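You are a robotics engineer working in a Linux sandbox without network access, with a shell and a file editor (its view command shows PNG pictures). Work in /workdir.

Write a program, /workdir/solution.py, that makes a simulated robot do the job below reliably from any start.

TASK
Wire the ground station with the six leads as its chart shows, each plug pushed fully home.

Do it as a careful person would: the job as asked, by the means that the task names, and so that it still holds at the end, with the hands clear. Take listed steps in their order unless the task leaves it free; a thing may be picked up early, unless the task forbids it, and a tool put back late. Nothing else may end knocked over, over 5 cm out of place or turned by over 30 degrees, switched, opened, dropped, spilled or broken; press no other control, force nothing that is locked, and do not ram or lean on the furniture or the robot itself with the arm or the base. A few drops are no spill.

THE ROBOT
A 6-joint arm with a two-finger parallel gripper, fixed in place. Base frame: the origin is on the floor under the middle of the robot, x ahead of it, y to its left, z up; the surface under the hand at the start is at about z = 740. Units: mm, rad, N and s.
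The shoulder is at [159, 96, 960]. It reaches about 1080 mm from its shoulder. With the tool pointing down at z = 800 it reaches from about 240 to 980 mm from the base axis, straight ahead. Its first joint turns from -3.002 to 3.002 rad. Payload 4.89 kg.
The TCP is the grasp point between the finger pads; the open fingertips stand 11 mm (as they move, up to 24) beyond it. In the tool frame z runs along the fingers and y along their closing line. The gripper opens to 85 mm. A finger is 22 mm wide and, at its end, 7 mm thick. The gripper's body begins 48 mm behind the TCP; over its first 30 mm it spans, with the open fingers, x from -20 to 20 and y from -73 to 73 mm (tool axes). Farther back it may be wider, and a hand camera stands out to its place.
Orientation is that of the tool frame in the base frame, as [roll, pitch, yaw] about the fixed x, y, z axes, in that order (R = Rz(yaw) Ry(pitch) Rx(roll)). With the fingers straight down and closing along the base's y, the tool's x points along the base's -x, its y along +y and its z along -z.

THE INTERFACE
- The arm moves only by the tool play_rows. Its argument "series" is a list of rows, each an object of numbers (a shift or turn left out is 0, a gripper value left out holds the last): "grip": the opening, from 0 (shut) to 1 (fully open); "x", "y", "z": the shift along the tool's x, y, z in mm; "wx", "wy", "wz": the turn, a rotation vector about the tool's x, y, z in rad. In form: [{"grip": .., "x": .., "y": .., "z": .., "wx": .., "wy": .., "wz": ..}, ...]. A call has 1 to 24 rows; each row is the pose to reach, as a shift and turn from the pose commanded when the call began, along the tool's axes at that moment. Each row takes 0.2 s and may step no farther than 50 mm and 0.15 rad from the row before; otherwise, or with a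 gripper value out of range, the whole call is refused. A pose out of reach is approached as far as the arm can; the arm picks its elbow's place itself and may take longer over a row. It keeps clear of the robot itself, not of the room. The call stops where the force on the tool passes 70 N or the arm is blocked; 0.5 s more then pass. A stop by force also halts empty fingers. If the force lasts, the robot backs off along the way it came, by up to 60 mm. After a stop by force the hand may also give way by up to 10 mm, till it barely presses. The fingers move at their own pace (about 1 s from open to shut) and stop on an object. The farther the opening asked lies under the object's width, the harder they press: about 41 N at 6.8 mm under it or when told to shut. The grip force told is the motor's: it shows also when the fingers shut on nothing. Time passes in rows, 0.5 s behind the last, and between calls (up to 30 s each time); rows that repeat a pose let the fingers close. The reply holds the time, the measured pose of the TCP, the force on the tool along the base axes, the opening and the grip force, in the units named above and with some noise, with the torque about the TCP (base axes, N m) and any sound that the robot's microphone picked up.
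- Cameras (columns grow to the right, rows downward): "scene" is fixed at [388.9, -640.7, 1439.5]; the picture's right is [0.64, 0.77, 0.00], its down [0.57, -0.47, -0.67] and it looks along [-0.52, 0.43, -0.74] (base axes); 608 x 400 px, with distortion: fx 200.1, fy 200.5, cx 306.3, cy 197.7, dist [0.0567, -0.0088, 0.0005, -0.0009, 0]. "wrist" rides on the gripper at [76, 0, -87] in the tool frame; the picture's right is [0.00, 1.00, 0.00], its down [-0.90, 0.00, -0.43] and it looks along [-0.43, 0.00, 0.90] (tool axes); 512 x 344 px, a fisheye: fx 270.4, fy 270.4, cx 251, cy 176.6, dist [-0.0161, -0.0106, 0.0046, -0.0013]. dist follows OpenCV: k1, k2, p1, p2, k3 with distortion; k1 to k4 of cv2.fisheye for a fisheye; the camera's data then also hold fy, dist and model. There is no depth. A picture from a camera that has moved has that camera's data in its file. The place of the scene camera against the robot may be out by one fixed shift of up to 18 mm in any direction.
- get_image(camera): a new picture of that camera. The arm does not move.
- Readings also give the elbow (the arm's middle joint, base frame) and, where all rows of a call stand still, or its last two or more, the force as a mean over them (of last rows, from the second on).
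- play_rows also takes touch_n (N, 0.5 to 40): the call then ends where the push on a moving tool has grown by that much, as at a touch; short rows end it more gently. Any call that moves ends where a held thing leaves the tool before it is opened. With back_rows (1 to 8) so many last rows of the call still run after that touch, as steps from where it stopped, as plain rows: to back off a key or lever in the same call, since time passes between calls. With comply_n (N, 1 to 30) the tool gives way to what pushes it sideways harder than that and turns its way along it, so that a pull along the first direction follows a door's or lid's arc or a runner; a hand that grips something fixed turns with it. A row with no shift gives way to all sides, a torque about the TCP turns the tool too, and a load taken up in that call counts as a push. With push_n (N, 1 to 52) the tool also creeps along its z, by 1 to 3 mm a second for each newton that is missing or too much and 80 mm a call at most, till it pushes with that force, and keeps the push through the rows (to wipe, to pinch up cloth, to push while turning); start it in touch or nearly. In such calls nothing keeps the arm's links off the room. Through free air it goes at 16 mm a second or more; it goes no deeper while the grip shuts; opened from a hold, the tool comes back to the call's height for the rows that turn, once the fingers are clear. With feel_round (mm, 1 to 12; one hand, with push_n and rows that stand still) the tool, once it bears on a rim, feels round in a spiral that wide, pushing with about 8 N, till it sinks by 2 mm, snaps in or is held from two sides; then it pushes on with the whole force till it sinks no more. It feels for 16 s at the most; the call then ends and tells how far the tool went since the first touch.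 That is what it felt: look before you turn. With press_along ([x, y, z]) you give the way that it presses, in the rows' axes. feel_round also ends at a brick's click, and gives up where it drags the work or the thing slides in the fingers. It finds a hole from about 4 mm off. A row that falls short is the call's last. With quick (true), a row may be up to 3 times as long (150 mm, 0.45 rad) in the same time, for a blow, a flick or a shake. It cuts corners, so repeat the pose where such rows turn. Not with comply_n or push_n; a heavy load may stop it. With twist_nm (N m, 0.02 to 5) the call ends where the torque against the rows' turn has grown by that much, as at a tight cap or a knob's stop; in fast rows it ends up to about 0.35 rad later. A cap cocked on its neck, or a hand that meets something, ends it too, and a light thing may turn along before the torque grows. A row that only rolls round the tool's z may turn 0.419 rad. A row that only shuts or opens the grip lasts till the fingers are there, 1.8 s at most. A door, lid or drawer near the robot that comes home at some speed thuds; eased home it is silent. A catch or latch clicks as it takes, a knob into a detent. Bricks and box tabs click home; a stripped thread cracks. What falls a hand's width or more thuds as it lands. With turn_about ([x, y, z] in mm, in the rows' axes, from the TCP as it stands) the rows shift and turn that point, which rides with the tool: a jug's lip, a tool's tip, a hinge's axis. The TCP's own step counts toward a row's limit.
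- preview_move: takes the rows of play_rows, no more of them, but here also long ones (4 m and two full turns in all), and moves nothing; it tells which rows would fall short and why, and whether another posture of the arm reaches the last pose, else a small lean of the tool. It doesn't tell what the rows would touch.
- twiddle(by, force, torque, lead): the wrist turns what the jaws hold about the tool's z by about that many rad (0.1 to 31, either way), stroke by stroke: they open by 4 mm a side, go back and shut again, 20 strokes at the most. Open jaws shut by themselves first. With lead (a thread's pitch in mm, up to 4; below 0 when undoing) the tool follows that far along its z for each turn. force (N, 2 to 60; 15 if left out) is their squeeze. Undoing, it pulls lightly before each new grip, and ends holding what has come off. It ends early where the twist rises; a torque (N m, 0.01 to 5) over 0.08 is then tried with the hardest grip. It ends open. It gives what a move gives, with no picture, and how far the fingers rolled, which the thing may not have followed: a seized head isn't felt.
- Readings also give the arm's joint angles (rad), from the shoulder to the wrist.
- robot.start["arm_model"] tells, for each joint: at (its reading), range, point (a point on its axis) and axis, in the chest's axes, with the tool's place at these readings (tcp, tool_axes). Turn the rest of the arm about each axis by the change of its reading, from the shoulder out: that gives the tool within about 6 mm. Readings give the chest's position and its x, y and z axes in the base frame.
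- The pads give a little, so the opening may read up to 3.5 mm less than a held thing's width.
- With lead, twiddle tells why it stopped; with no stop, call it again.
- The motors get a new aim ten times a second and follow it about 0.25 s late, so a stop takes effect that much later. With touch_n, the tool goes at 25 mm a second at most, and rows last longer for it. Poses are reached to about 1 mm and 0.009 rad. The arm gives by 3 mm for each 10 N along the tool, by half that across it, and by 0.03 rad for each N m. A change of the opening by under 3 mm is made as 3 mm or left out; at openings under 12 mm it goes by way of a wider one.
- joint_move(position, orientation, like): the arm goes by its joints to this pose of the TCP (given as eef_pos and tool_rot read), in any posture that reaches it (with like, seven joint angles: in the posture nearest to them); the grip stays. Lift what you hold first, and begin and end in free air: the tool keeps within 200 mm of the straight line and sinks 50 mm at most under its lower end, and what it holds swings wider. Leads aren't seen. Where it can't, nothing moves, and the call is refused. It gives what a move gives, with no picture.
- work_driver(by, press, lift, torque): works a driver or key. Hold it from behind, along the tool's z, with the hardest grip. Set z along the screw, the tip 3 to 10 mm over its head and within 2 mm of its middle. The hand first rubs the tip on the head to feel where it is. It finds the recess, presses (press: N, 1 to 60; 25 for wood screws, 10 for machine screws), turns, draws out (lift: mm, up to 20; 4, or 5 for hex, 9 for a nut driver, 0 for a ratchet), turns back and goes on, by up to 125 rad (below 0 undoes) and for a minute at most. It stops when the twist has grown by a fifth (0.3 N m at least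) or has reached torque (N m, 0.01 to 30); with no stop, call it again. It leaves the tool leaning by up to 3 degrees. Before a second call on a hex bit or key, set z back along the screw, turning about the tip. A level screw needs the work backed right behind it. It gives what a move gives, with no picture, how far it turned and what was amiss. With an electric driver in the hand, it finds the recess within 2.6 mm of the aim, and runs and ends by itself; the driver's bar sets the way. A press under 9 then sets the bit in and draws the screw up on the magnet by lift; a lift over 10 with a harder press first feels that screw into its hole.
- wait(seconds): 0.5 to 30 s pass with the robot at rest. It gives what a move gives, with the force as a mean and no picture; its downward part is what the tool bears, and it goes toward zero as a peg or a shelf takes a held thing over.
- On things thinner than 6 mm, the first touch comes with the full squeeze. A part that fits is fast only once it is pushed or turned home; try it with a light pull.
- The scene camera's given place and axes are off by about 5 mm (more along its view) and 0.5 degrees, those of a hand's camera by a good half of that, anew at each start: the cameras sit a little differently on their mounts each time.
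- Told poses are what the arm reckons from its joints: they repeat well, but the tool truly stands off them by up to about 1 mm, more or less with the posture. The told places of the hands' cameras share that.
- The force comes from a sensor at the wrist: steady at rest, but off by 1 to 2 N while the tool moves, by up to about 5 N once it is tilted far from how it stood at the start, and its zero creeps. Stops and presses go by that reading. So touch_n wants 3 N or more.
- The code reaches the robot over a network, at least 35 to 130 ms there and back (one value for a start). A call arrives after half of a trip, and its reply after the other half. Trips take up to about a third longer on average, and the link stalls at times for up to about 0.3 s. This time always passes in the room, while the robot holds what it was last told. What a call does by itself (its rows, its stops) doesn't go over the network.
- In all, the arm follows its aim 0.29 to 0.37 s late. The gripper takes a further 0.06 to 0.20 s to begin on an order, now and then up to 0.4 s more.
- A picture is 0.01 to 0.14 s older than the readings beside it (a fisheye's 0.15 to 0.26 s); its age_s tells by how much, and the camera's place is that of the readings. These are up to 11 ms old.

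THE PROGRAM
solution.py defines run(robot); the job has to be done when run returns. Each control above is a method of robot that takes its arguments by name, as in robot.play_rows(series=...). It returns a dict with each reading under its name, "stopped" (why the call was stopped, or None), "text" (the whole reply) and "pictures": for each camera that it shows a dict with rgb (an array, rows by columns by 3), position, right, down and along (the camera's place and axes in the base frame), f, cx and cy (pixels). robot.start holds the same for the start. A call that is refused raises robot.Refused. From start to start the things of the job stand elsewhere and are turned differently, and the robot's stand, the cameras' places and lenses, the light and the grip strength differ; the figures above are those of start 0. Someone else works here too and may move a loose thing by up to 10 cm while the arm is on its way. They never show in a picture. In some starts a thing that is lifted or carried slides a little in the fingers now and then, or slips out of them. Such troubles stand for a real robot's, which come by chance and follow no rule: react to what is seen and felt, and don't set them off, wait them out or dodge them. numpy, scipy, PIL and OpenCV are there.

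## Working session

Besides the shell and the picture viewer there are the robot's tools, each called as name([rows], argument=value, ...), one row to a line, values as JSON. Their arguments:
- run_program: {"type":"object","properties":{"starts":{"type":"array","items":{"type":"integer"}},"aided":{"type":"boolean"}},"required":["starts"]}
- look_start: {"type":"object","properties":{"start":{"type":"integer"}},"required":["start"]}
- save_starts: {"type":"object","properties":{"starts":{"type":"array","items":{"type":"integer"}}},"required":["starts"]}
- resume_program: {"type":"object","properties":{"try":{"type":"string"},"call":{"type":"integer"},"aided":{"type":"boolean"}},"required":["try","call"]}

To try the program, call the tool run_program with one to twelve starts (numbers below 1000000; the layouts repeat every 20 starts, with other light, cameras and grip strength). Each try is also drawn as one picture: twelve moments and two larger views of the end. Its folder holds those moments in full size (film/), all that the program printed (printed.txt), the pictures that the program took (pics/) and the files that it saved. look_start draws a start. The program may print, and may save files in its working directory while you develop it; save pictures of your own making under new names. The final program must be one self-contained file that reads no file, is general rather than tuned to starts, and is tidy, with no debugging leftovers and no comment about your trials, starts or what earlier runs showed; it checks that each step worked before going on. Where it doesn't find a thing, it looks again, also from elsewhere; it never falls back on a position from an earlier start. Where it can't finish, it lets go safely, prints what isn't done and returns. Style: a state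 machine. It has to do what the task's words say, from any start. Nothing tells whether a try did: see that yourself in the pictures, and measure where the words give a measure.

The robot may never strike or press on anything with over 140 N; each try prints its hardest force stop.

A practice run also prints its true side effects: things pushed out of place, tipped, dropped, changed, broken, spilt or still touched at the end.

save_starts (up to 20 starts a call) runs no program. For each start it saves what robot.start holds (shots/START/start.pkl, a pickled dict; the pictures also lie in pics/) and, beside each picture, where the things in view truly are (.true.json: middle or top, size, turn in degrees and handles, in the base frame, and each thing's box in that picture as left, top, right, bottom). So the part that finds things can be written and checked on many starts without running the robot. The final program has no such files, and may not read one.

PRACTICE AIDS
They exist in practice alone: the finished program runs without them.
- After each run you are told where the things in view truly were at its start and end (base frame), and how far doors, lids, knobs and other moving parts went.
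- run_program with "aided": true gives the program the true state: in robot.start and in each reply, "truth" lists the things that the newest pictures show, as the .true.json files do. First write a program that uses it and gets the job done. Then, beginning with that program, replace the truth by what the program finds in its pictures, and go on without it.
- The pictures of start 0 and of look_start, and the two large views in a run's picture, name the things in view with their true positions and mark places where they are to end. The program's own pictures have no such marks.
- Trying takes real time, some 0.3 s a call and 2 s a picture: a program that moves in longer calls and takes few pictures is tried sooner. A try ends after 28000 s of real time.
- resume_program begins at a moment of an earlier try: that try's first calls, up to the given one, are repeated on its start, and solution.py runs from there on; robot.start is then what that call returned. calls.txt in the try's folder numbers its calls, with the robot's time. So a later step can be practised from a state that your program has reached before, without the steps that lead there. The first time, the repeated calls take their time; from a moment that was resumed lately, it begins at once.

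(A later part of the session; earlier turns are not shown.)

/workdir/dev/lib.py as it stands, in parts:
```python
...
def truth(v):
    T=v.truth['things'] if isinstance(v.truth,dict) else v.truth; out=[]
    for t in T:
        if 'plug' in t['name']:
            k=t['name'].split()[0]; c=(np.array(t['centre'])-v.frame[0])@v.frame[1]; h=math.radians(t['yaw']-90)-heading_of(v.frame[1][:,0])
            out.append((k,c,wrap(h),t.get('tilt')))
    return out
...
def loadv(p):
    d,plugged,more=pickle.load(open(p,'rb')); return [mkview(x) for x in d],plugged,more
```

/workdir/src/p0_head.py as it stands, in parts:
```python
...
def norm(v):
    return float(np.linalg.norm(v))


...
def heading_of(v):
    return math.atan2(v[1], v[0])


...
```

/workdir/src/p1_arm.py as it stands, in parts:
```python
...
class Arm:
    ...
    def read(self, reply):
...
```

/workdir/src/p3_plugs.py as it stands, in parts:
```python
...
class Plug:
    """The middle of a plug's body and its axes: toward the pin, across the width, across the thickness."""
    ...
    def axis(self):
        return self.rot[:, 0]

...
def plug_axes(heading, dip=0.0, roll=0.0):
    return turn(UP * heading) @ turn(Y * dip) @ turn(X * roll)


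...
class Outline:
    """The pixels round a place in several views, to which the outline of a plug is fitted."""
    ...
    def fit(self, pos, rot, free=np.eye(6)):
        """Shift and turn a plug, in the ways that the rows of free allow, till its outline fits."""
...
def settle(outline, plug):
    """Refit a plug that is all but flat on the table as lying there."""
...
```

View /workdir/view/a.png

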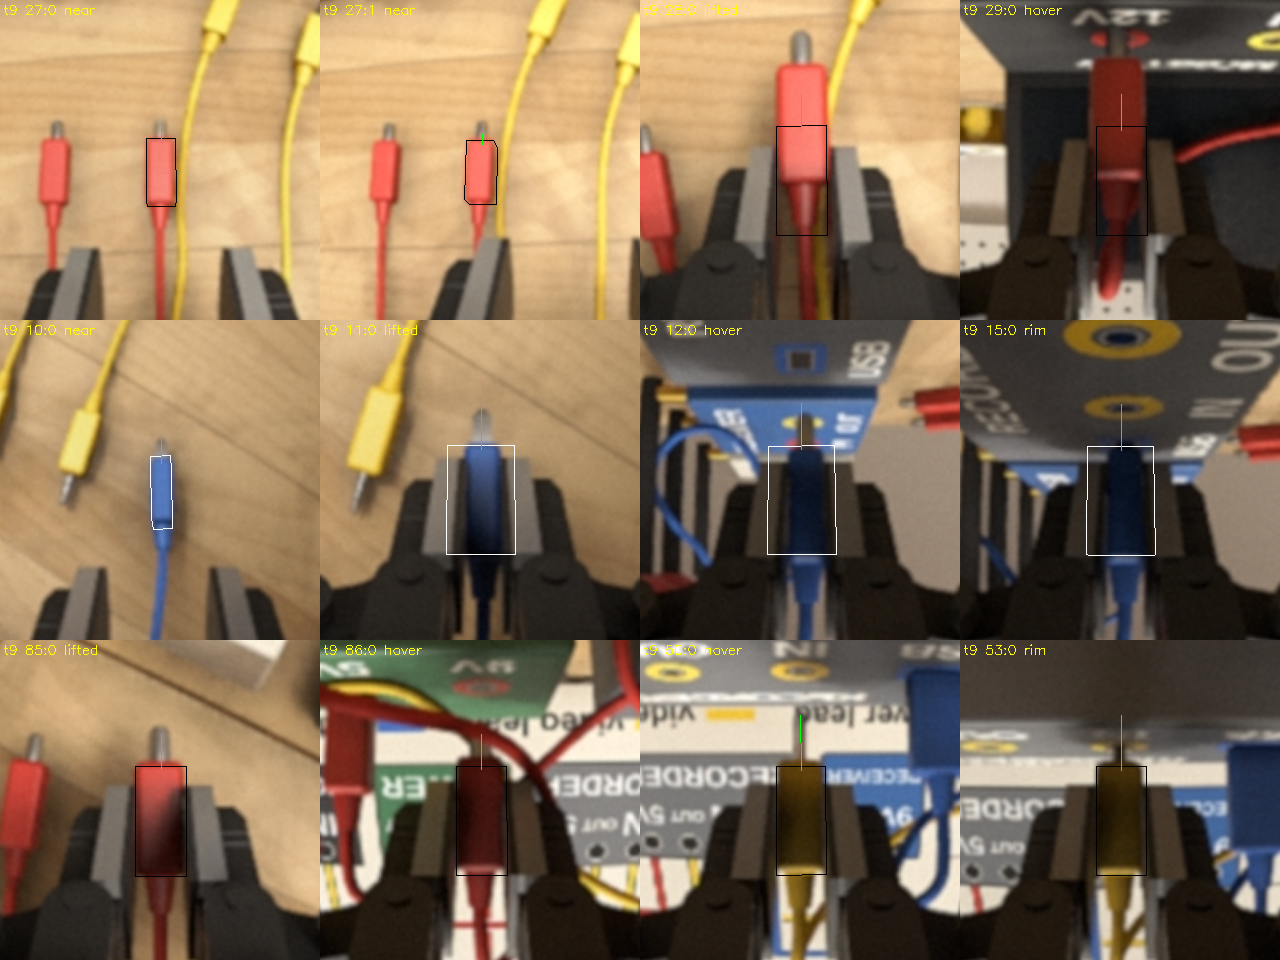

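```bash
cd /workdir && ls runs/021_start9/ | grep survey | tail -3; AT="(0,-336,55)" S=4 W=40 python3 dev/hv.py runs/021_start9 83:2345 87:2345 91:2345
```

```text
v083_survey.pkl
v087_survey.pkl
v091_survey.pkl
```

View /workdir/view/a.png

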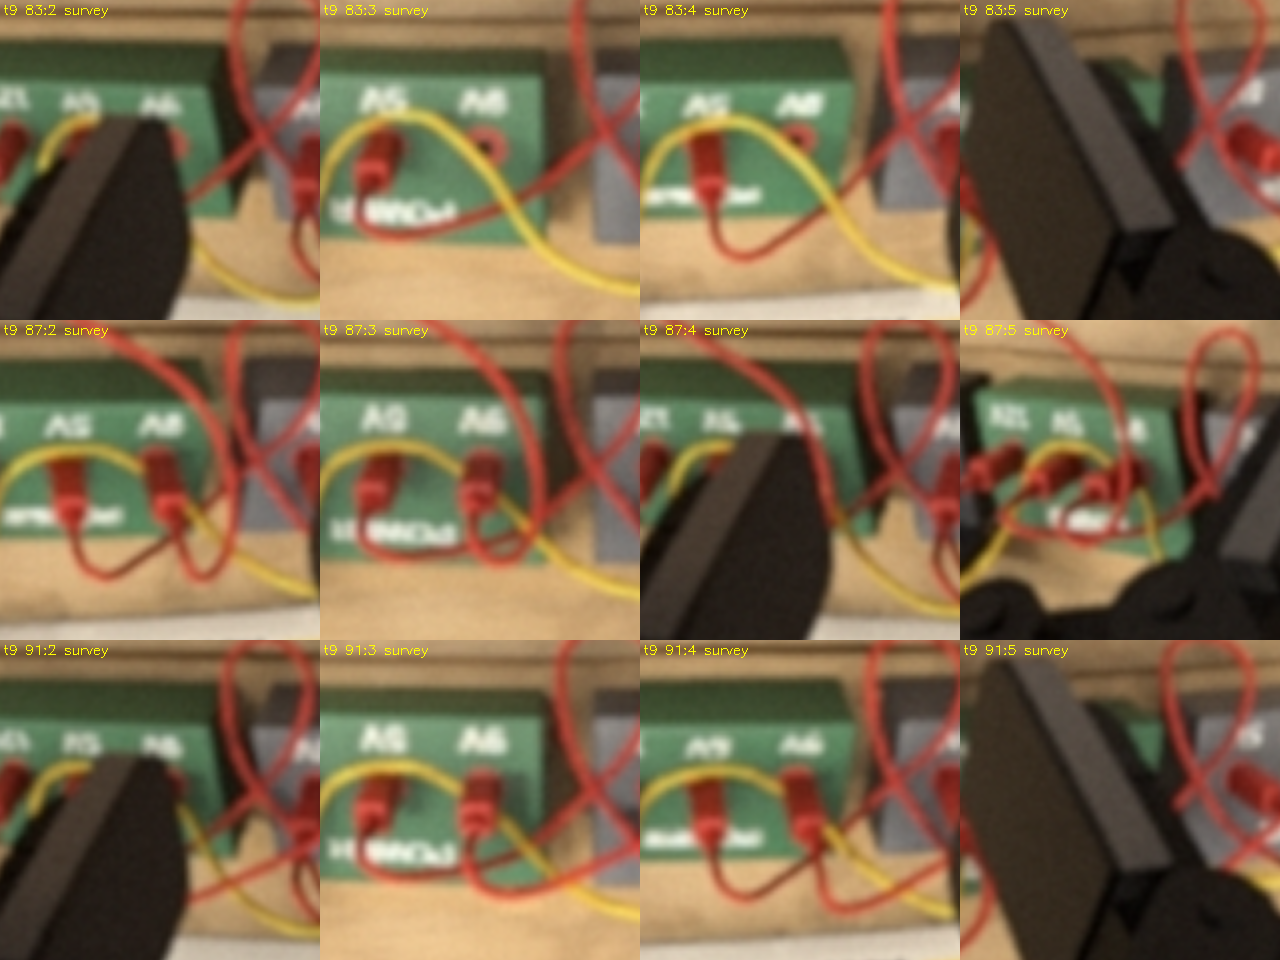

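```bash
cd /workdir && cat > dev/t17.py <<'EOF'
exec(open('/workdir/dev/lib.py').read())
rows=[]
for run in sys.argv[1:]:
    F=sorted(glob.glob(run+'/v*.pkl'))
    for f in F:
        if f.endswith('survey.pkl'): sv=f; S=None
        if not f.endswith('near.pkl'): continue
        S=S or loadv(sv)[0]; N,pl,more=loadv(f); p=Plug(**more['plug'])
        T=[t for v in N+S for t in truth(v) if t[0]==p.kind and norm(t[1]-p.pos)<6]
        if not T: continue
        t=T[0]; out=[]
        for views in (S,N,S+N):
            o=Outline(views,p.kind,p.pos); q=o.fit(p.pos,p.rot); out.append(q)
        o=Outline(S+N,p.kind,p.pos); st=settle(o,out[2])
        R=plug_axes(heading_of(p.axis))
        e=[(q.pos-t[1])@R for q in out+[st]]; rows.append(np.concatenate(e))
        print(run[-2:],f[-12:-9],p.kind[0],'z%.1f'%t[1][2],'tilt',t[3],*['%s d%.0f'%(x.round(1),math.degrees(math.asin(-q.axis[2]))) for x,q in zip(e,out+[st])])
rows=np.array(rows); print(rows.mean(0),rows.std(0))
EOF
python3 dev/t17.py runs/021_start{9,20,23,36} | sed -E 's/\[ /[/g; s/  +/ /g'
```

```text
t9 027 p z6.2 tilt 90 [-2. -1.5 0. ] d-2 [-1.5 -1. 0.9] d2 [-1.7 -1.1 0.5] d-2 [-1.5 -1.1 -0.2] d-0
t9 031 p z6.2 tilt 90 [-2. -1.3 0.5] d-3 [-1.6 -0.8 0.8] d2 [-1.8 -1. 0.8] d-3 [-1.6 -0.9 -0.2] d-0
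t9 035 p z11.2 tilt 69 [0.4 1.9 -0.8] d22 [0.6 1.6 0. ] d22 [0.4 1.7 -0.8] d21 [0.4 1.7 -0.8] d21
t9 039 p z7.2 tilt 90 [-3.7 0.3 0.4] d-3 [-1.7 0.4 1. ] d-0 [-2.5 0.4 0.9] d-3 [-2.3 0.3 -1.2] d-0
t9 043 p z6.2 tilt 90 [0.3 -0.4 0.4] d-3 [1.2 0.1 -0.1] d1 [0.8 -0.1 0.3] d-3 [0.9 -0.1 -0.2] d-0
t9 048 v z6.2 tilt 90 [-3.7 -1.4 1.4] d-4 [-3.2 -1. 2.4] d-4 [-3.4 -1. 1.7] d-4 [-3.1 -1. -0.2] d-0
t9 061 v z6.2 tilt 90 [-2.2 0.7 1.3] d-3 [-2.1 0.4 3.5] d0 [-1.9 0.6 1.7] d-3 [-2. 0.8 -0.2] d-0
t9 065 v z6.2 tilt 90 [-1.9 0.5 1.1] d-2 [-2.1 0.6 3. ] d-1 [-1.8 0.6 1.4] d-3 [-1.7 0.7 -0.2] d-0
t9 071 v z6.2 tilt 90 [-4.2 -2.5 1.6] d-4 [-3.4 -1.5 2.1] d-0 [-3.3 -1.9 0.9] d-4 [-3. -1.9 -0.2] d-0
t9 076 v z10.2 tilt 69 [-1.1 1.3 2.1] d19 [-0.8 0.7 5.3] d20 [-1.1 1.1 2.2] d19 [-1.1 1.1 2.2] d19
t9 084 p z6.2 tilt 90 [-2.2 -1.3 0.1] d-3 [-1.3 -0.8 1.1] d0 [-1.4 -0.8 0.2] d-3 [-1.3 -0.8 -0.2] d-0
t9 088 p z6.2 tilt 90 [-1.7 1.6 1.8] d-3 [-0.7 1.3 1.2] d0 [-1.1 1.3 1.4] d-3 [-0.9 1.3 -0.2] d-0
20 010 p z6.1 tilt 90 [0.1 -0.7 0.6] d-3 [0.6 -0.6 -0.2] d2 [0.3 -0.7 0.6] d-3 [0.4 -0.7 -0.1] d-0
20 014 p z21.1 tilt 78 [-1.2 0.9 0.1] d12 [-0.7 0.5 1.3] d11 [-0.9 0.7 0.4] d12 [-0.9 0.7 0.4] d12
20 018 p z6.1 tilt 90 [-0.4 -0.8 0.7] d-4 [-0.1 -0.5 1.5] d2 [-0.1 -0.6 1. ] d-4 [0.1 -0.6 -0.1] d-0
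20 022 p z6.1 tilt 90 [-1.8 0.4 1. ] d-2 [-0.4 0.5 0.8] d-0 [-0.9 0.5 1.2] d-2 [-0.9 0.6 -0.1] d-0
20 026 v z6.1 tilt 90 [-1.6 -0.4 1.7] d-4 [-1.2 -0.3 2.1] d-4 [-1.4 -0.3 1.7] d-4 [-1. -0.2 -0.1] d-0
20 030 v z9.1 tilt 76 [-3.5 0.7 1.6] d12 [-2.7 0.1 5. ] d11 [-3. 0.5 2. ] d11 [-3. 0.5 2. ] d11
20 043 v z6.1 tilt 90 [-4.3 0.4 1.6] d-1 [-3.6 -0.3 5. ] d-0 [-3.3 0.2 1.8] d-2 [-3.1 0.1 -0.1] d-0
20 056 v z6.1 tilt 90 [-4.4 -0.1 1.4] d-2 [-3.1 -0.5 2.4] d-2 [-3.6 -0.3 1.7] d-2 [-3.6 -0.2 -0.1] d-0
20 060 v z6.1 tilt 90 [-1.7 -0.8 1.5] d-4 [-1.4 -0.6 2. ] d-2 [-1.6 -0.6 1.8] d-4 [-1.2 -0.8 -0.1] d-0
20 064 v z12.1 tilt 69 [-2.4 -0.3 2. ] d18 [-1.6 -0.2 2.9] d14 [-1.8 -0.3 2.3] d17 [-1.8 -0.3 2.3] d17
20 077 v z11.1 tilt 66 [-3.2 -0. 3. ] d21 [-2.3 -0.3 2.8] d20 [-2.6 -0.2 2.5] d21 [-2.6 -0.2 2.5] d21
20 081 p z6.1 tilt 90 [0.3 -0.5 0.9] d-3 [-0.1 -0.6 3. ] d-1 [0.3 -0.5 1.3] d-3 [0.6 -0.3 -0.1] d-0
20 089 p z7.1 tilt 84 [-1.8 0.7 1. ] d5 [-0.7 0.3 1.7] d5 [-1.1 0.5 1.5] d4 [-1.1 0.5 1.5] d4
23 010 p z6.0 tilt 90 [-0.3 0.2 0.2] d-3 [-0.1 0.3 2.2] d2 [0. 0.3 0.6] d-3 [0.1 0.3 0. ] d-0
23 014 p z6.0 tilt 90 [-1.2 -0.3 0.3] d-2 [-1.3 -0.6 3. ] d3 [-0.9 -0.4 0.9] d-2 [-0.8 -0.4 0. ] d-0
23 020 p z6.0 tilt 90 [-0.5 0.3 0.5] d-2 [0.2 0.5 1. ] d-1 [-0.1 0.4 0.5] d-2 [-0. 0.5 0. ] d-0
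23 024 p z9.0 tilt 78 [-1.9 0.4 -0.4] d11 [-1.3 0.2 0.2] d11 [-1.5 0.2 -0.2] d11 [-1.5 0.2 -0.2] d11
23 028 v z6.0 tilt 90 [-3. 0.3 1.2] d-4 [-2. 0.5 -0.4] d-1 [-2.6 0.4 1.1] d-4 [-2.4 0.5 0. ] d-0
23 032 v z6.0 tilt 88 [-3.2 -0.8 1.3] d-1 [-2.8 -1. 3.1] d-1 [-2.9 -0.8 1.7] d-1 [-2.6 -0.8 0. ] d-0
23 044 v z6.0 tilt 90 [-3.2 0.3 2.3] d-5 [-2.3 0.5 3. ] d-1 [-2.5 0.5 2.5] d-3 [-1.9 0.6 0. ] d-0
23 052 v z10.0 tilt 69 [-2.9 -0.2 2.3] d17 [-2.3 -0.8 6.9] d14 [-2.6 -0.5 3.1] d17 [-2.6 -0.5 3.1] d17
23 065 v z12.0 tilt 65 [-1.8 -1.2 1.2] d24 [-1.9 -1.6 0.7] d22 [-1.8 -1.5 1.3] d24 [-1.8 -1.5 1.3] d24
23 071 p z6.0 tilt 90 [0.5 0.4 -0. ] d-2 [0.8 0.5 0.5] d1 [0.7 0.5 0. ] d-1 [0.7 0.5 0. ] d-0
23 075 p z7.0 tilt 88 [-2.3 -0.7 -0.5] d1 [-1.4 -0.9 0.9] d1 [-1.7 -0.8 0.1] d-0 [-1.6 -0.8 -1. ] d-0
36 012 p z6.0 tilt 90 [-0.6 0.7 -0.3] d-2 [1.4 0.6 -1.1] d1 [0.3 0.6 -0.3] d-2 [0.2 0.5 0. ] d-0
36 016 p z8.0 tilt 83 [-0.6 -1.3 -0. ] d6 [-0.7 -1. 1.6] d6 [-0.5 -1. 0. ] d6 [-0.5 -1. 0. ] d6
36 020 p z6.0 tilt 90 [-0.9 1.4 -0.4] d-2 [0.6 1.7 -0.1] d2 [0. 1.6 -0.4] d-2 [-0.1 1.6 0. ] d-0
36 024 p z9.0 tilt 77 [-1. -0.9 -0.4] d12 [-0.3 -0.3 -0.9] d12 [-0.7 -0.5 -0.5] d12 [-0.7 -0.5 -0.5] d12
36 028 v z6.0 tilt 90 [-4.2 0.8 0.7] d-3 [-3.6 1.4 4.9] d-1 [-3.5 0.9 1. ] d-3 [-3.3 0.9 0. ] d-0
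36 040 v z7.0 tilt 87 [-2.7 -0.9 0.7] d1 [-3.1 -1.1 2. ] d-0 [-2.7 -0.9 0.9] d1 [-2.6 -0.8 -1. ] d-0
36 048 v z6.0 tilt 90 [-3.5 1.3 0.7] d-3 [-2.4 1.3 3.4] d-3 [-2.6 1.5 1.2] d-3 [-2.3 1.5 0. ] d-0
36 061 v z6.0 tilt 90 [-2.3 -1.3 0.7] d-3 [-2.3 -1.4 1.1] d1 [-2.2 -1.3 0.7] d-2 [-2.2 -1.3 0. ] d-0
36 065 v z6.0 tilt 90 [-3. 0.6 1. ] d-1 [-1.5 -0.5 2.2] d-4 [-1.9 -0.1 0.5] d-2 [-1.9 -0.1 0. ] d-0
36 069 p z6.0 tilt 90 [-1.4 1. 0.1] d-2 [0.1 1.7 -0.2] d2 [-0.6 1.4 0.1] d-2 [-0.6 1.4 0. ] d-0
36 073 p z6.0 tilt 90 [-1.6 -0.6 0.1] d-2 [-1.2 -0.2 0.8] d1 [-1.3 -0.3 0.4] d-2 [-1.2 -0.3 0. ] d-0
[-1.9 -0.1 0.8 -1.3 -0.1 1.8 -1.5 -0. 1. -1.4 -0. 0.2] [1.3 0.9 0.8 1.3 0.8 1.7 1.2 0.8 0.9 1.2 0.8 0.9]
```

```bash
cd /workdir && for r in 019_start23 019_start36 021_start23 021_start36 021_start20; do echo == $r; awk '/->/{p=($0 ~ /USB/)} p' runs/$r/log.txt | grep -E -- '->|push|shut|near' | head -24 | sed -E 's/ spot None.* w / w /; s/ \[\[.*//; s/\[ /[/g; s/  +/ /g; s/push [^ ]+ [^ ]+/push/' | cut -c1-140; done
```

```text
== 019_start23
49 -> MODEM USB d(-144.7 -108.6 4.0 h12 t-0 r0 m0.89) w 16.0 cost 0.7 q6 2.94 lean 0
70 near 2 2 d(-144.1 -108.1 4.0 h12 t-0 r0 m0.97) [0.7 0.5 0. ]
77 shut 16.1 [-1.7 1.3 0.4] [-0. -0. 0.2]
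106 push -2.9/-0.3 -4.4/2.5 -4.7/5.1 -6.5/7.8 -7.6/8.7 -8.7/14.1 -13.1/9.4S -13.3/13.9 -13.5/19.7 -13.8/23.5 [-0.3 -0.5] [-5.9 -3.4]
131 -> RECORDER USB d(-237.4 -92.1 4.0 h-166 t-0 r0 m0.90) w 16.0 cost 0.7 q6 -0.11 lean 0
147 near 6 2 d(-237.5 -92.1 4.0 h-166 t-0 r0 m0.98) [-0.1 0. 0. ]
153 shut 16.1 [0. 0.1 0.5] [0.3 -0.2 -0. ]
175 push -3.0/2.7 -4.1/4.9 -4.8/8.7 -6.4/11.7 -7.3/15.1 -11.5/12.0S -11.6/15.6 -11.8/20.2 -12.0/26.6 [-0.8 -0.4] [-4.5 0.2]
== 019_start36
50 -> MODEM USB d(-118.5 -67.5 4.0 h12 t-0 r0 m0.92) w 16.0 cost 1.4 q6 2.95 lean 0
72 near 2 2 d(-118.1 -66.9 4.0 h12 t-0 r0 m0.98) [0.3 0.5 0. ]
79 shut 16.0 [-2.9 -3.1 1.4] [0. 0. 0.8]
109 push -2.7/2.2 -3.8/5.1 -4.2/7.7 -6.9/8.3 -7.5/11.7 -8.2/15.2 -12.7/12.2S -12.8/16.5 -12.9/20.5 -13.2/25.6 [-0.3 -0.1] [-3.9 -2.7]
134 -> RECORDER USB d(-119.8 -107.0 13.1 h-146 t17 r87 m0.90) w 8.0 cost 1.1 q6 -0.38 lean 1.5707963267948966
148 near 6 2 d(-119.6 -106.8 14.8 h-146 t13 r87 m0.96) [0.2 0.1 1.7]
154 shut 8.8 [3.5 1.9 0.1] [-0.2 0.5 -0.1]
172 push -2.4/3.5 -2.6/10.0 -2.7/14.7 -2.8/19.5 -3.1/27.4 [0.9 -1.2] [-2.9 0.1]
183 push -2.5/2.6 -2.6/8.0 -2.8/15.4 -2.9/20.4 -3.1/26.0 [-0.1 -1.1] [-4.8 2.3]
193 push -2.6/1.5 -2.8/7.7 -2.9/12.6 -3.1/19.3 -3.3/24.0 [0.1 -2. ] [-5.4 -1.7]
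204 push -2.3/3.2 -2.4/8.2 -2.6/15.3 -2.9/20.2 -3.0/27.7 [0.2 -1.1] [-6.3 0.1]
214 push -2.7/2.8 -2.8/7.5 -3.0/14.3 -3.1/19.6 -3.3/24.1 [0.7 -1. ] [-5.8 1. ]
225 push -2.7/1.2 -2.9/7.7 -3.1/13.2 -3.1/17.8 -3.3/24.8 [0.1 -1.6] [-5.4 -0.4]
235 push -2.6/3.1 -2.7/8.2 -2.9/13.0 -3.0/20.4 -3.2/25.5 [0.1 -0.5] [-6.6 1.6]
246 push -2.2/3.0 -2.3/7.1 -2.5/14.6 -2.5/19.4 -2.6/24.6 [0.5 -0.6] [-6.9 1.1]
259 push -3.2/2.5 -4.4/5.2 -5.8/7.6 -6.5/11.2 -7.7/16.1 -11.0/13.8S -11.2/21.5 [-0.2 -1.2] [-3.7 1.3]
== 021_start23
50 -> MODEM USB d(-145.2 -109.0 4.0 h11 t-0 r0 m0.89) w 16.0 cost 0.7 q6 2.94 lean 0
73 near 2 2 d(-144.5 -108.7 4.0 h12 t-0 r0 m0.98) [0.7 0.3 0. ]
79 shut 16.1 [-1.2 1.3 0.6] [1.1 -0.4 -0.1]
109 push -3.5/0.1 -4.4/3.4 -5.8/7.3 -7.0/8.3 -7.6/11.2 -8.4/13.9 -12.8/11.7S -12.9/16.4 -13.1/20.0 -13.5/25.6 [-1. -0.5] [-4.8 -0.4]
133 -> RECORDER USB d(-157.8 -132.5 8.0 h-159 t-0 r90 m0.84) w 8.0 cost 1.1 q6 -0.23 lean 1.5707963267948966
147 near 6 2 d(-158.7 -133.0 8.0 h-158 t-0 r90 m0.97) [-1. -0.4 0. ]
153 shut 9.3 [0.1 -0. 0.5] [0.1 -0.1 -0. ]
175 push -2.2/1.5 -3.6/4.7 -4.4/9.1 -6.2/11.8 -10.8/7.0S -11.0/12.9 -11.1/18.4 -11.2/25.1 [-0.5 -1. ] [-7.3 2.7]
== 021_start36
50 -> MODEM USB d(-118.8 -66.8 4.0 h12 t-0 r0 m0.92) w 16.0 cost 1.4 q6 -3.01 lean 0
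75 near 2 2 d(-117.5 -66.8 4.0 h12 t-0 r0 m0.98) [1.3 0. 0. ]
82 shut 16.0 [-2.4 -2.6 1.4] [-0. 0.8 0.3]
115 push -3.1/1.8 -4.8/4.2 -5.6/8.0 -7.1/9.0 -7.9/12.7 -8.7/15.7 -12.6/13.2S -12.8/18.3 -12.9/22.4 [0.2 0.1] [-3.3 -2. ]
140 -> RECORDER USB d(-109.7 -36.0 7.1 h138 t9 r12 m0.91) w 16.0 cost 0.0 q6 0.75 lean 0
156 near 6 2 d(-108.8 -35.7 8.7 h138 t8 r7 m0.98) [0.8 0.3 1.6]
162 shut 16.0 [0.6 -0.6 -1.5] [0.2 0.8 -0.4]
180 push -1.7/5.2 -1.8/9.2 -2.0/15.3 -2.1/18.9 -2.5/24.3 [-0. -0.3] [-2. -0.9]
189 push -1.8/4.8 -1.9/10.9 -2.0/15.3 -2.2/21.5 [-0. 0.3] [-4. -0.6]
203 push -2.4/2.9 -3.7/6.6 -4.2/10.5 -6.2/12.4 -6.7/15.0 -10.8/11.6S -11.0/17.3 -11.1/21.3 [-1.2 -0.2] [-7.2 -0.1]
== 021_start20
55 -> MODEM USB d(-84.0 -123.7 4.0 h-7 t-0 r0 m0.86) w 16.0 cost 1.4 q6 -2.94 lean 0
81 near 2 2 d(-84.1 -123.6 4.0 h-8 t-0 r0 m0.97) [-0.1 0.1 0. ]
88 shut 15.9 [0.8 0.6 -0.2] [-0.2 0.1 0.1]
122 push -2.6/2.4 -4.4/5.1 -5.9/7.5 -6.4/10.5 -7.4/13.9 -11.7/10.8S -11.8/15.7 -12.0/19.8 -12.2/25.1 [-0.3 0.3] [-6.1 0.1]
149 -> RECORDER USB d(-108.0 -74.6 4.0 h141 t-0 r0 m0.86) w 16.0 cost 0.7 q6 0.44 lean 0
168 near 6 2 d(-109.0 -74.0 4.0 h142 t-0 r0 m0.98) [-1. 0.6 0. ]
175 shut 16.4 [0.2 -0.1 1.4] [0.3 0.2 -0.7]
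198 push -2.9/1.5 -4.3/4.8 -4.9/7.8 -6.7/10.8 -7.5/14.7 -11.6/9.8S -11.8/15.5 -12.0/20.0 -12.2/27.7 [-1.1 0.3] [-4.4 1.2]
```

```bash
cd /workdir && N=1 S=4 W=40 python3 dev/hv.py runs/021_start9 11 12 13 15 runs/021_start23 7 8 runs/019_start36 8 16; grep -A8 'RECORDER USB' runs/021_start9/log.txt | head -9 | cut -c1-170
```

```text
179 -> RECORDER USB d(-130.6 -128.8 12.2 h-147 t10 r88 m0.82) spot None held d(-1.1 0.0 22.2 h0 t-41 r0 m0.00) w 8.0 cost 1.1 q6 -0.28 lean 1.5707963267948966 [[-55.0, -1
194   near 10 2 d(-130.9 -128.7 12.1 h-147 t7 r86 m0.96) [-0.3  0.  -0.1]
199   down False [ 0.6 -1.   0.1] [0.1 0.2 0.6] [ 0.001  0.003 -0.002]
201   shut 9.2 [ 0.3 -0.9 -0.2] [-0.   0.3  0.6]
202   lifted 9.2 [ 0.1 -1.3 -0.7]
202    lifted 11 slide 1.3 m0.39
210   carried 9.2 [ 1.4 -1.4 -0. ] scene 4
210    hover 12 slide 5.5 m0.28
219   push 1.3/-0.3 -1.2/0.1 -3.6/0.4 -4.2/6.5 -4.4/11.4 -4.7/19.4 -4.9/24.4 [ 1.3 -1.4] [-5.2  0.6]
```

View /workdir/view/a.png

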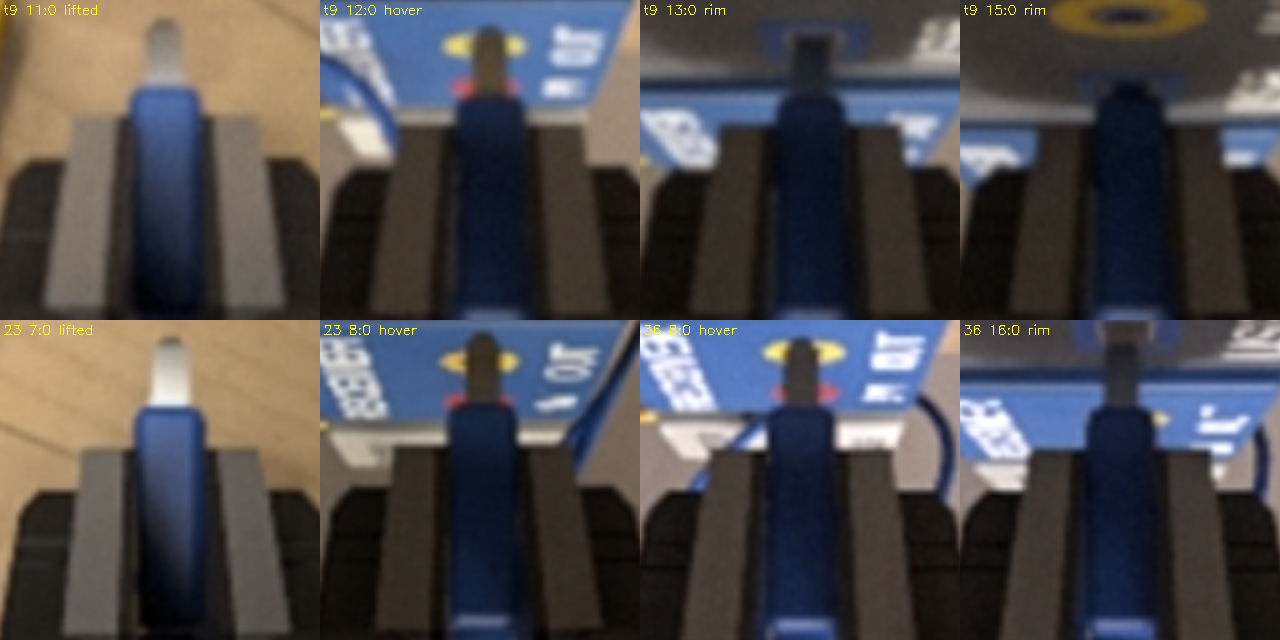

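```bash
cd /workdir && ls runs/021_start9 | grep -vE '^(v|c)[0-9]+' ; ls runs/021_start9 | grep -E '^c[0-9]+' | tr '\n' ' '; du -sh runs/021_start9; df -h /workdir | tail -1; python3 - <<'EOF'
exec(open('/workdir/dev/lib.py').read())
V,_,_=loadv('runs/021_start9/v091_survey.pkl'); T=V[3].truth; T=T['things'] if isinstance(T,dict) else T
for t in T[:5]: print(t)
print([t['name'] for t in T])
EOF
grep -h ends runs/021_start*/log.txt | sed -E 's/np.float64//g; s/ r-?[0-9]+ / /g' | cut -c1-150
```

```text
calls.txt
film
film.png
log.txt
pics
printed.txt
solution.py
c0021.pkl c0123.pkl c0265.pkl c0319.pkl c0375.pkl c0434.pkl c0487.pkl c0545.pkl c0611.pkl c0750.pkl c0808.pkl c0881.pkl c0946.pkl c1037.pkl c1095.pkl c1149.pkl 171M	runs/021_start9
/dev/vda        252G  3.6G   78G   5% /
{'name': 'power lead', 'centre': [617.0, -341.0, 825.0], 'corners': [[713.0, -253.0, 819.0], [524.0, -437.0, 835.0], [531.0, -441.0, 843.0], [713.0, -253.0, 819.0]], 'top_z': 854.0}
{'name': 'power plug', 'centre': [713.0, -253.0, 797.0], 'size': [12.0, 12.0, 46.0], 'yaw': -45.0, 'tilt': 1, 'foot_top_z': [773.0, 820.0]}
{'name': 'power plug', 'centre': [525.0, -439.0, 800.0], 'size': [12.0, 12.0, 46.0], 'yaw': -135.0, 'tilt': 4, 'foot_top_z': [776.0, 823.0]}
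{'name': 'power lead', 'centre': [487.0, -552.0, 826.0], 'corners': [[397.0, -567.0, 828.0], [535.0, -589.0, 804.0], [549.0, -579.0, 817.0], [478.0, -488.0, 819.0]], 'top_z': 844.0}
{'name': 'power plug', 'centre': [478.0, -488.0, 797.0], 'size': [12.0, 12.0, 46.0], 'yaw': -45.0, 'tilt': 0, 'foot_top_z': [773.0, 820.0]}
['power lead', 'power plug', 'power plug', 'power lead', 'power plug', 'power plug', 'power lead', 'power plug', 'power plug', 'video lead', 'video plug', 'video plug', 'video lead', 'video plug', 'video plug', 'data lead']
149   ends [(d(-108.0 -74.6 4.0 h141 t-0 m0.86), 0.0)]
308   ends [(p(-116.7 -510.6 21.3 h-159 t11 m0.80), 0.1), (p(-59.9 -352.0 6.0 h24 t-0 m0.81), 16.0), (p(-79.0 -312.1 6.0 h25 t-0 m0.79), 16.3)]
461   ends [(p(-105.4 -382.1 6.0 h-135 t-0 m0.78), 0.5), (p(23.0 -503.1 101.0 h-117 t9 m0.67), 3.2), (p(-101.2 -34.0 6.0 h17 t-0 m0.84), 24.2)]
622   ends [(v(-112.5 -191.1 10.6 h-152 t12 m0.86), 0.0), (v(-127.4 -512.4 6.0 h6 t-0 m0.85), 22.8), (v(-121.9 -556.2 6.0 h7 t-0 m0.87), 25.4)]
760   ends [(v(-140.5 -94.6 6.0 h141 t-0 m0.83), 0.0), (v(53.9 -119.0 46.5 h-66 t-2 m0.63), 4.3), (v(-127.6 -512.3 6.0 h7 t-0 m0.84), 22.8)]
905   ends [(v(-154.1 -145.9 6.0 h152 t-0 m0.85), 0.0), (v(-41.7 -139.1 28.8 h-113 t30 m0.55), 6.2), (v(-127.2 -512.3 6.0 h7 t-0 m0.86), 22.8)]
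1062   ends [(v(-97.9 -472.3 14.1 h-135 t18 m0.85), 0.0), (v(19.5 -469.5 100.0 h-148 t1 m0.65), 3.8), (v(-41.2 -417.1 39.7 h44 t-17 m0.60), 5.1)]
1245   ends [(v(-145.5 -365.1 14.0 h127 t21 m0.85), 0.0), (v(-41.5 -388.6 38.0 h0 t-5 m0.66), 3.6)]
1439   ends [(p(-106.9 -264.9 8.0 h-136 t5 m0.78), 0.5), (p(24.8 -500.7 102.0 h-113 t10 m0.65), 3.7)]
133   ends [(d(-157.8 -132.5 8.0 h-159 t-0 m0.84), 0.0)]
283   ends [(p(-126.6 -472.6 6.0 h-161 t-0 m0.84), 0.0), (p(-71.9 -351.1 6.0 h-13 t-0 m0.86), 16.0), (p(-62.0 -308.1 6.0 h-13 t-0 m0.85), 16.0)]
452   ends [(p(-115.6 -365.5 8.6 h-138 t11 m0.81), 0.0), (p(-147.3 -29.6 6.0 h-2 t-0 m0.89), 25.5), (p(-145.7 14.5 6.0 h-1 t-0 m0.89), 28.2)]
597   ends [(v(-219.4 -152.1 6.0 h-177 t-0 m0.90), 0.0), (v(-65.4 -533.7 6.0 h-15 t-0 m0.88), 22.9), (v(-77.0 -576.3 6.0 h-16 t-0 m0.87), 25.9)]
862   ends [(v(-96.8 -477.4 12.3 h-135 t17 m0.88), 0.0), (v(-42.2 -422.6 37.9 h45 t-18 m0.56), 6.0)]
1004   ends [(v(-151.6 -337.9 13.2 h178 t24 m0.91), 0.0), (v(-41.4 -383.9 38.1 h-22 t-9 m0.57), 5.7)]
1165   ends [(p(-133.0 -347.6 6.0 h-143 t-0 m0.81), 0.0), (p(20.8 -505.4 95.1 h-112 t-4 m0.63), 4.3)]
140   ends [(d(-109.7 -36.0 7.1 h138 t9 m0.91), 0.0)]
308   ends [(p(-114.5 -490.5 8.0 h-155 t6 m0.79), 0.4), (p(-63.3 -336.6 6.0 h3 t-0 m0.85), 16.0), (p(-65.5 -292.7 6.0 h3 t-0 m0.83), 16.5)]
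456   ends [(p(-116.9 -363.3 8.6 h-140 t12 m0.80), 0.0), (p(25.3 -500.7 90.6 h-108 t-6 m0.62), 4.6), (p(-190.5 -39.8 6.0 h-13 t-0 m0.87), 26.2)]
679   ends [(v(-142.3 -175.3 6.0 h-172 t-0 m0.85), 0.0), (v(-65.9 -523.7 6.0 h-6 t-0 m0.90), 22.3), (v(-70.7 -567.5 6.0 h-5 t-0 m0.88), 25.2)]
1026   ends [(v(-106.6 -417.9 6.0 h124 t-0 m0.82), 0.0)]
1174   ends [(p(-144.6 -353.4 6.0 h-147 t-0 m0.81), 0.0), (p(22.4 -502.1 93.5 h-100 t7 m0.67), 3.2)]
179   ends [(d(-130.6 -128.8 12.2 h-147 t10 m0.82), 0.0)]
343   ends [(d(-137.9 -113.2 4.0 h-134 t-0 m0.84), 0.0)]
578   ends [(p(-123.9 -406.5 10.3 h165 t22 m0.82), 0.0), (p(25.6 -503.5 96.3 h-116 t-3 m0.62), 4.4), (p(-151.3 -578.2 6.0 h-110 t-0 m0.76), 10.9)]
724   ends [(p(-148.3 -419.7 6.0 h-130 t-0 m0.75), 1.1), (p(-77.3 -19.0 6.0 h19 t-0 m0.81), 24.7), (p(-91.5 22.8 6.0 h20 t-0 m0.84), 27.7)]
1052   ends [(v(-145.5 -220.0 6.0 h-139 t-0 m0.82), 0.0), (v(6.0 -173.9 103.8 h83 t-6 m0.57), 5.7), (v(-62.4 -475.1 6.0 h-24 t-0 m0.86), 18.9)]
1222   ends [(v(-195.5 -397.7 12.3 h179 t19 m0.90), 0.0), (v(6.2 -474.0 101.4 h-140 t49 m0.56), 6.0), (v(-43.8 -389.9 43.9 h15 t4 m0.56), 6.0)]
1412   ends [(p(-125.4 -210.3 6.0 h109 t-0 m0.80), 0.1), (p(21.0 -503.8 97.3 h-104 t11 m0.65), 3.6)]
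```

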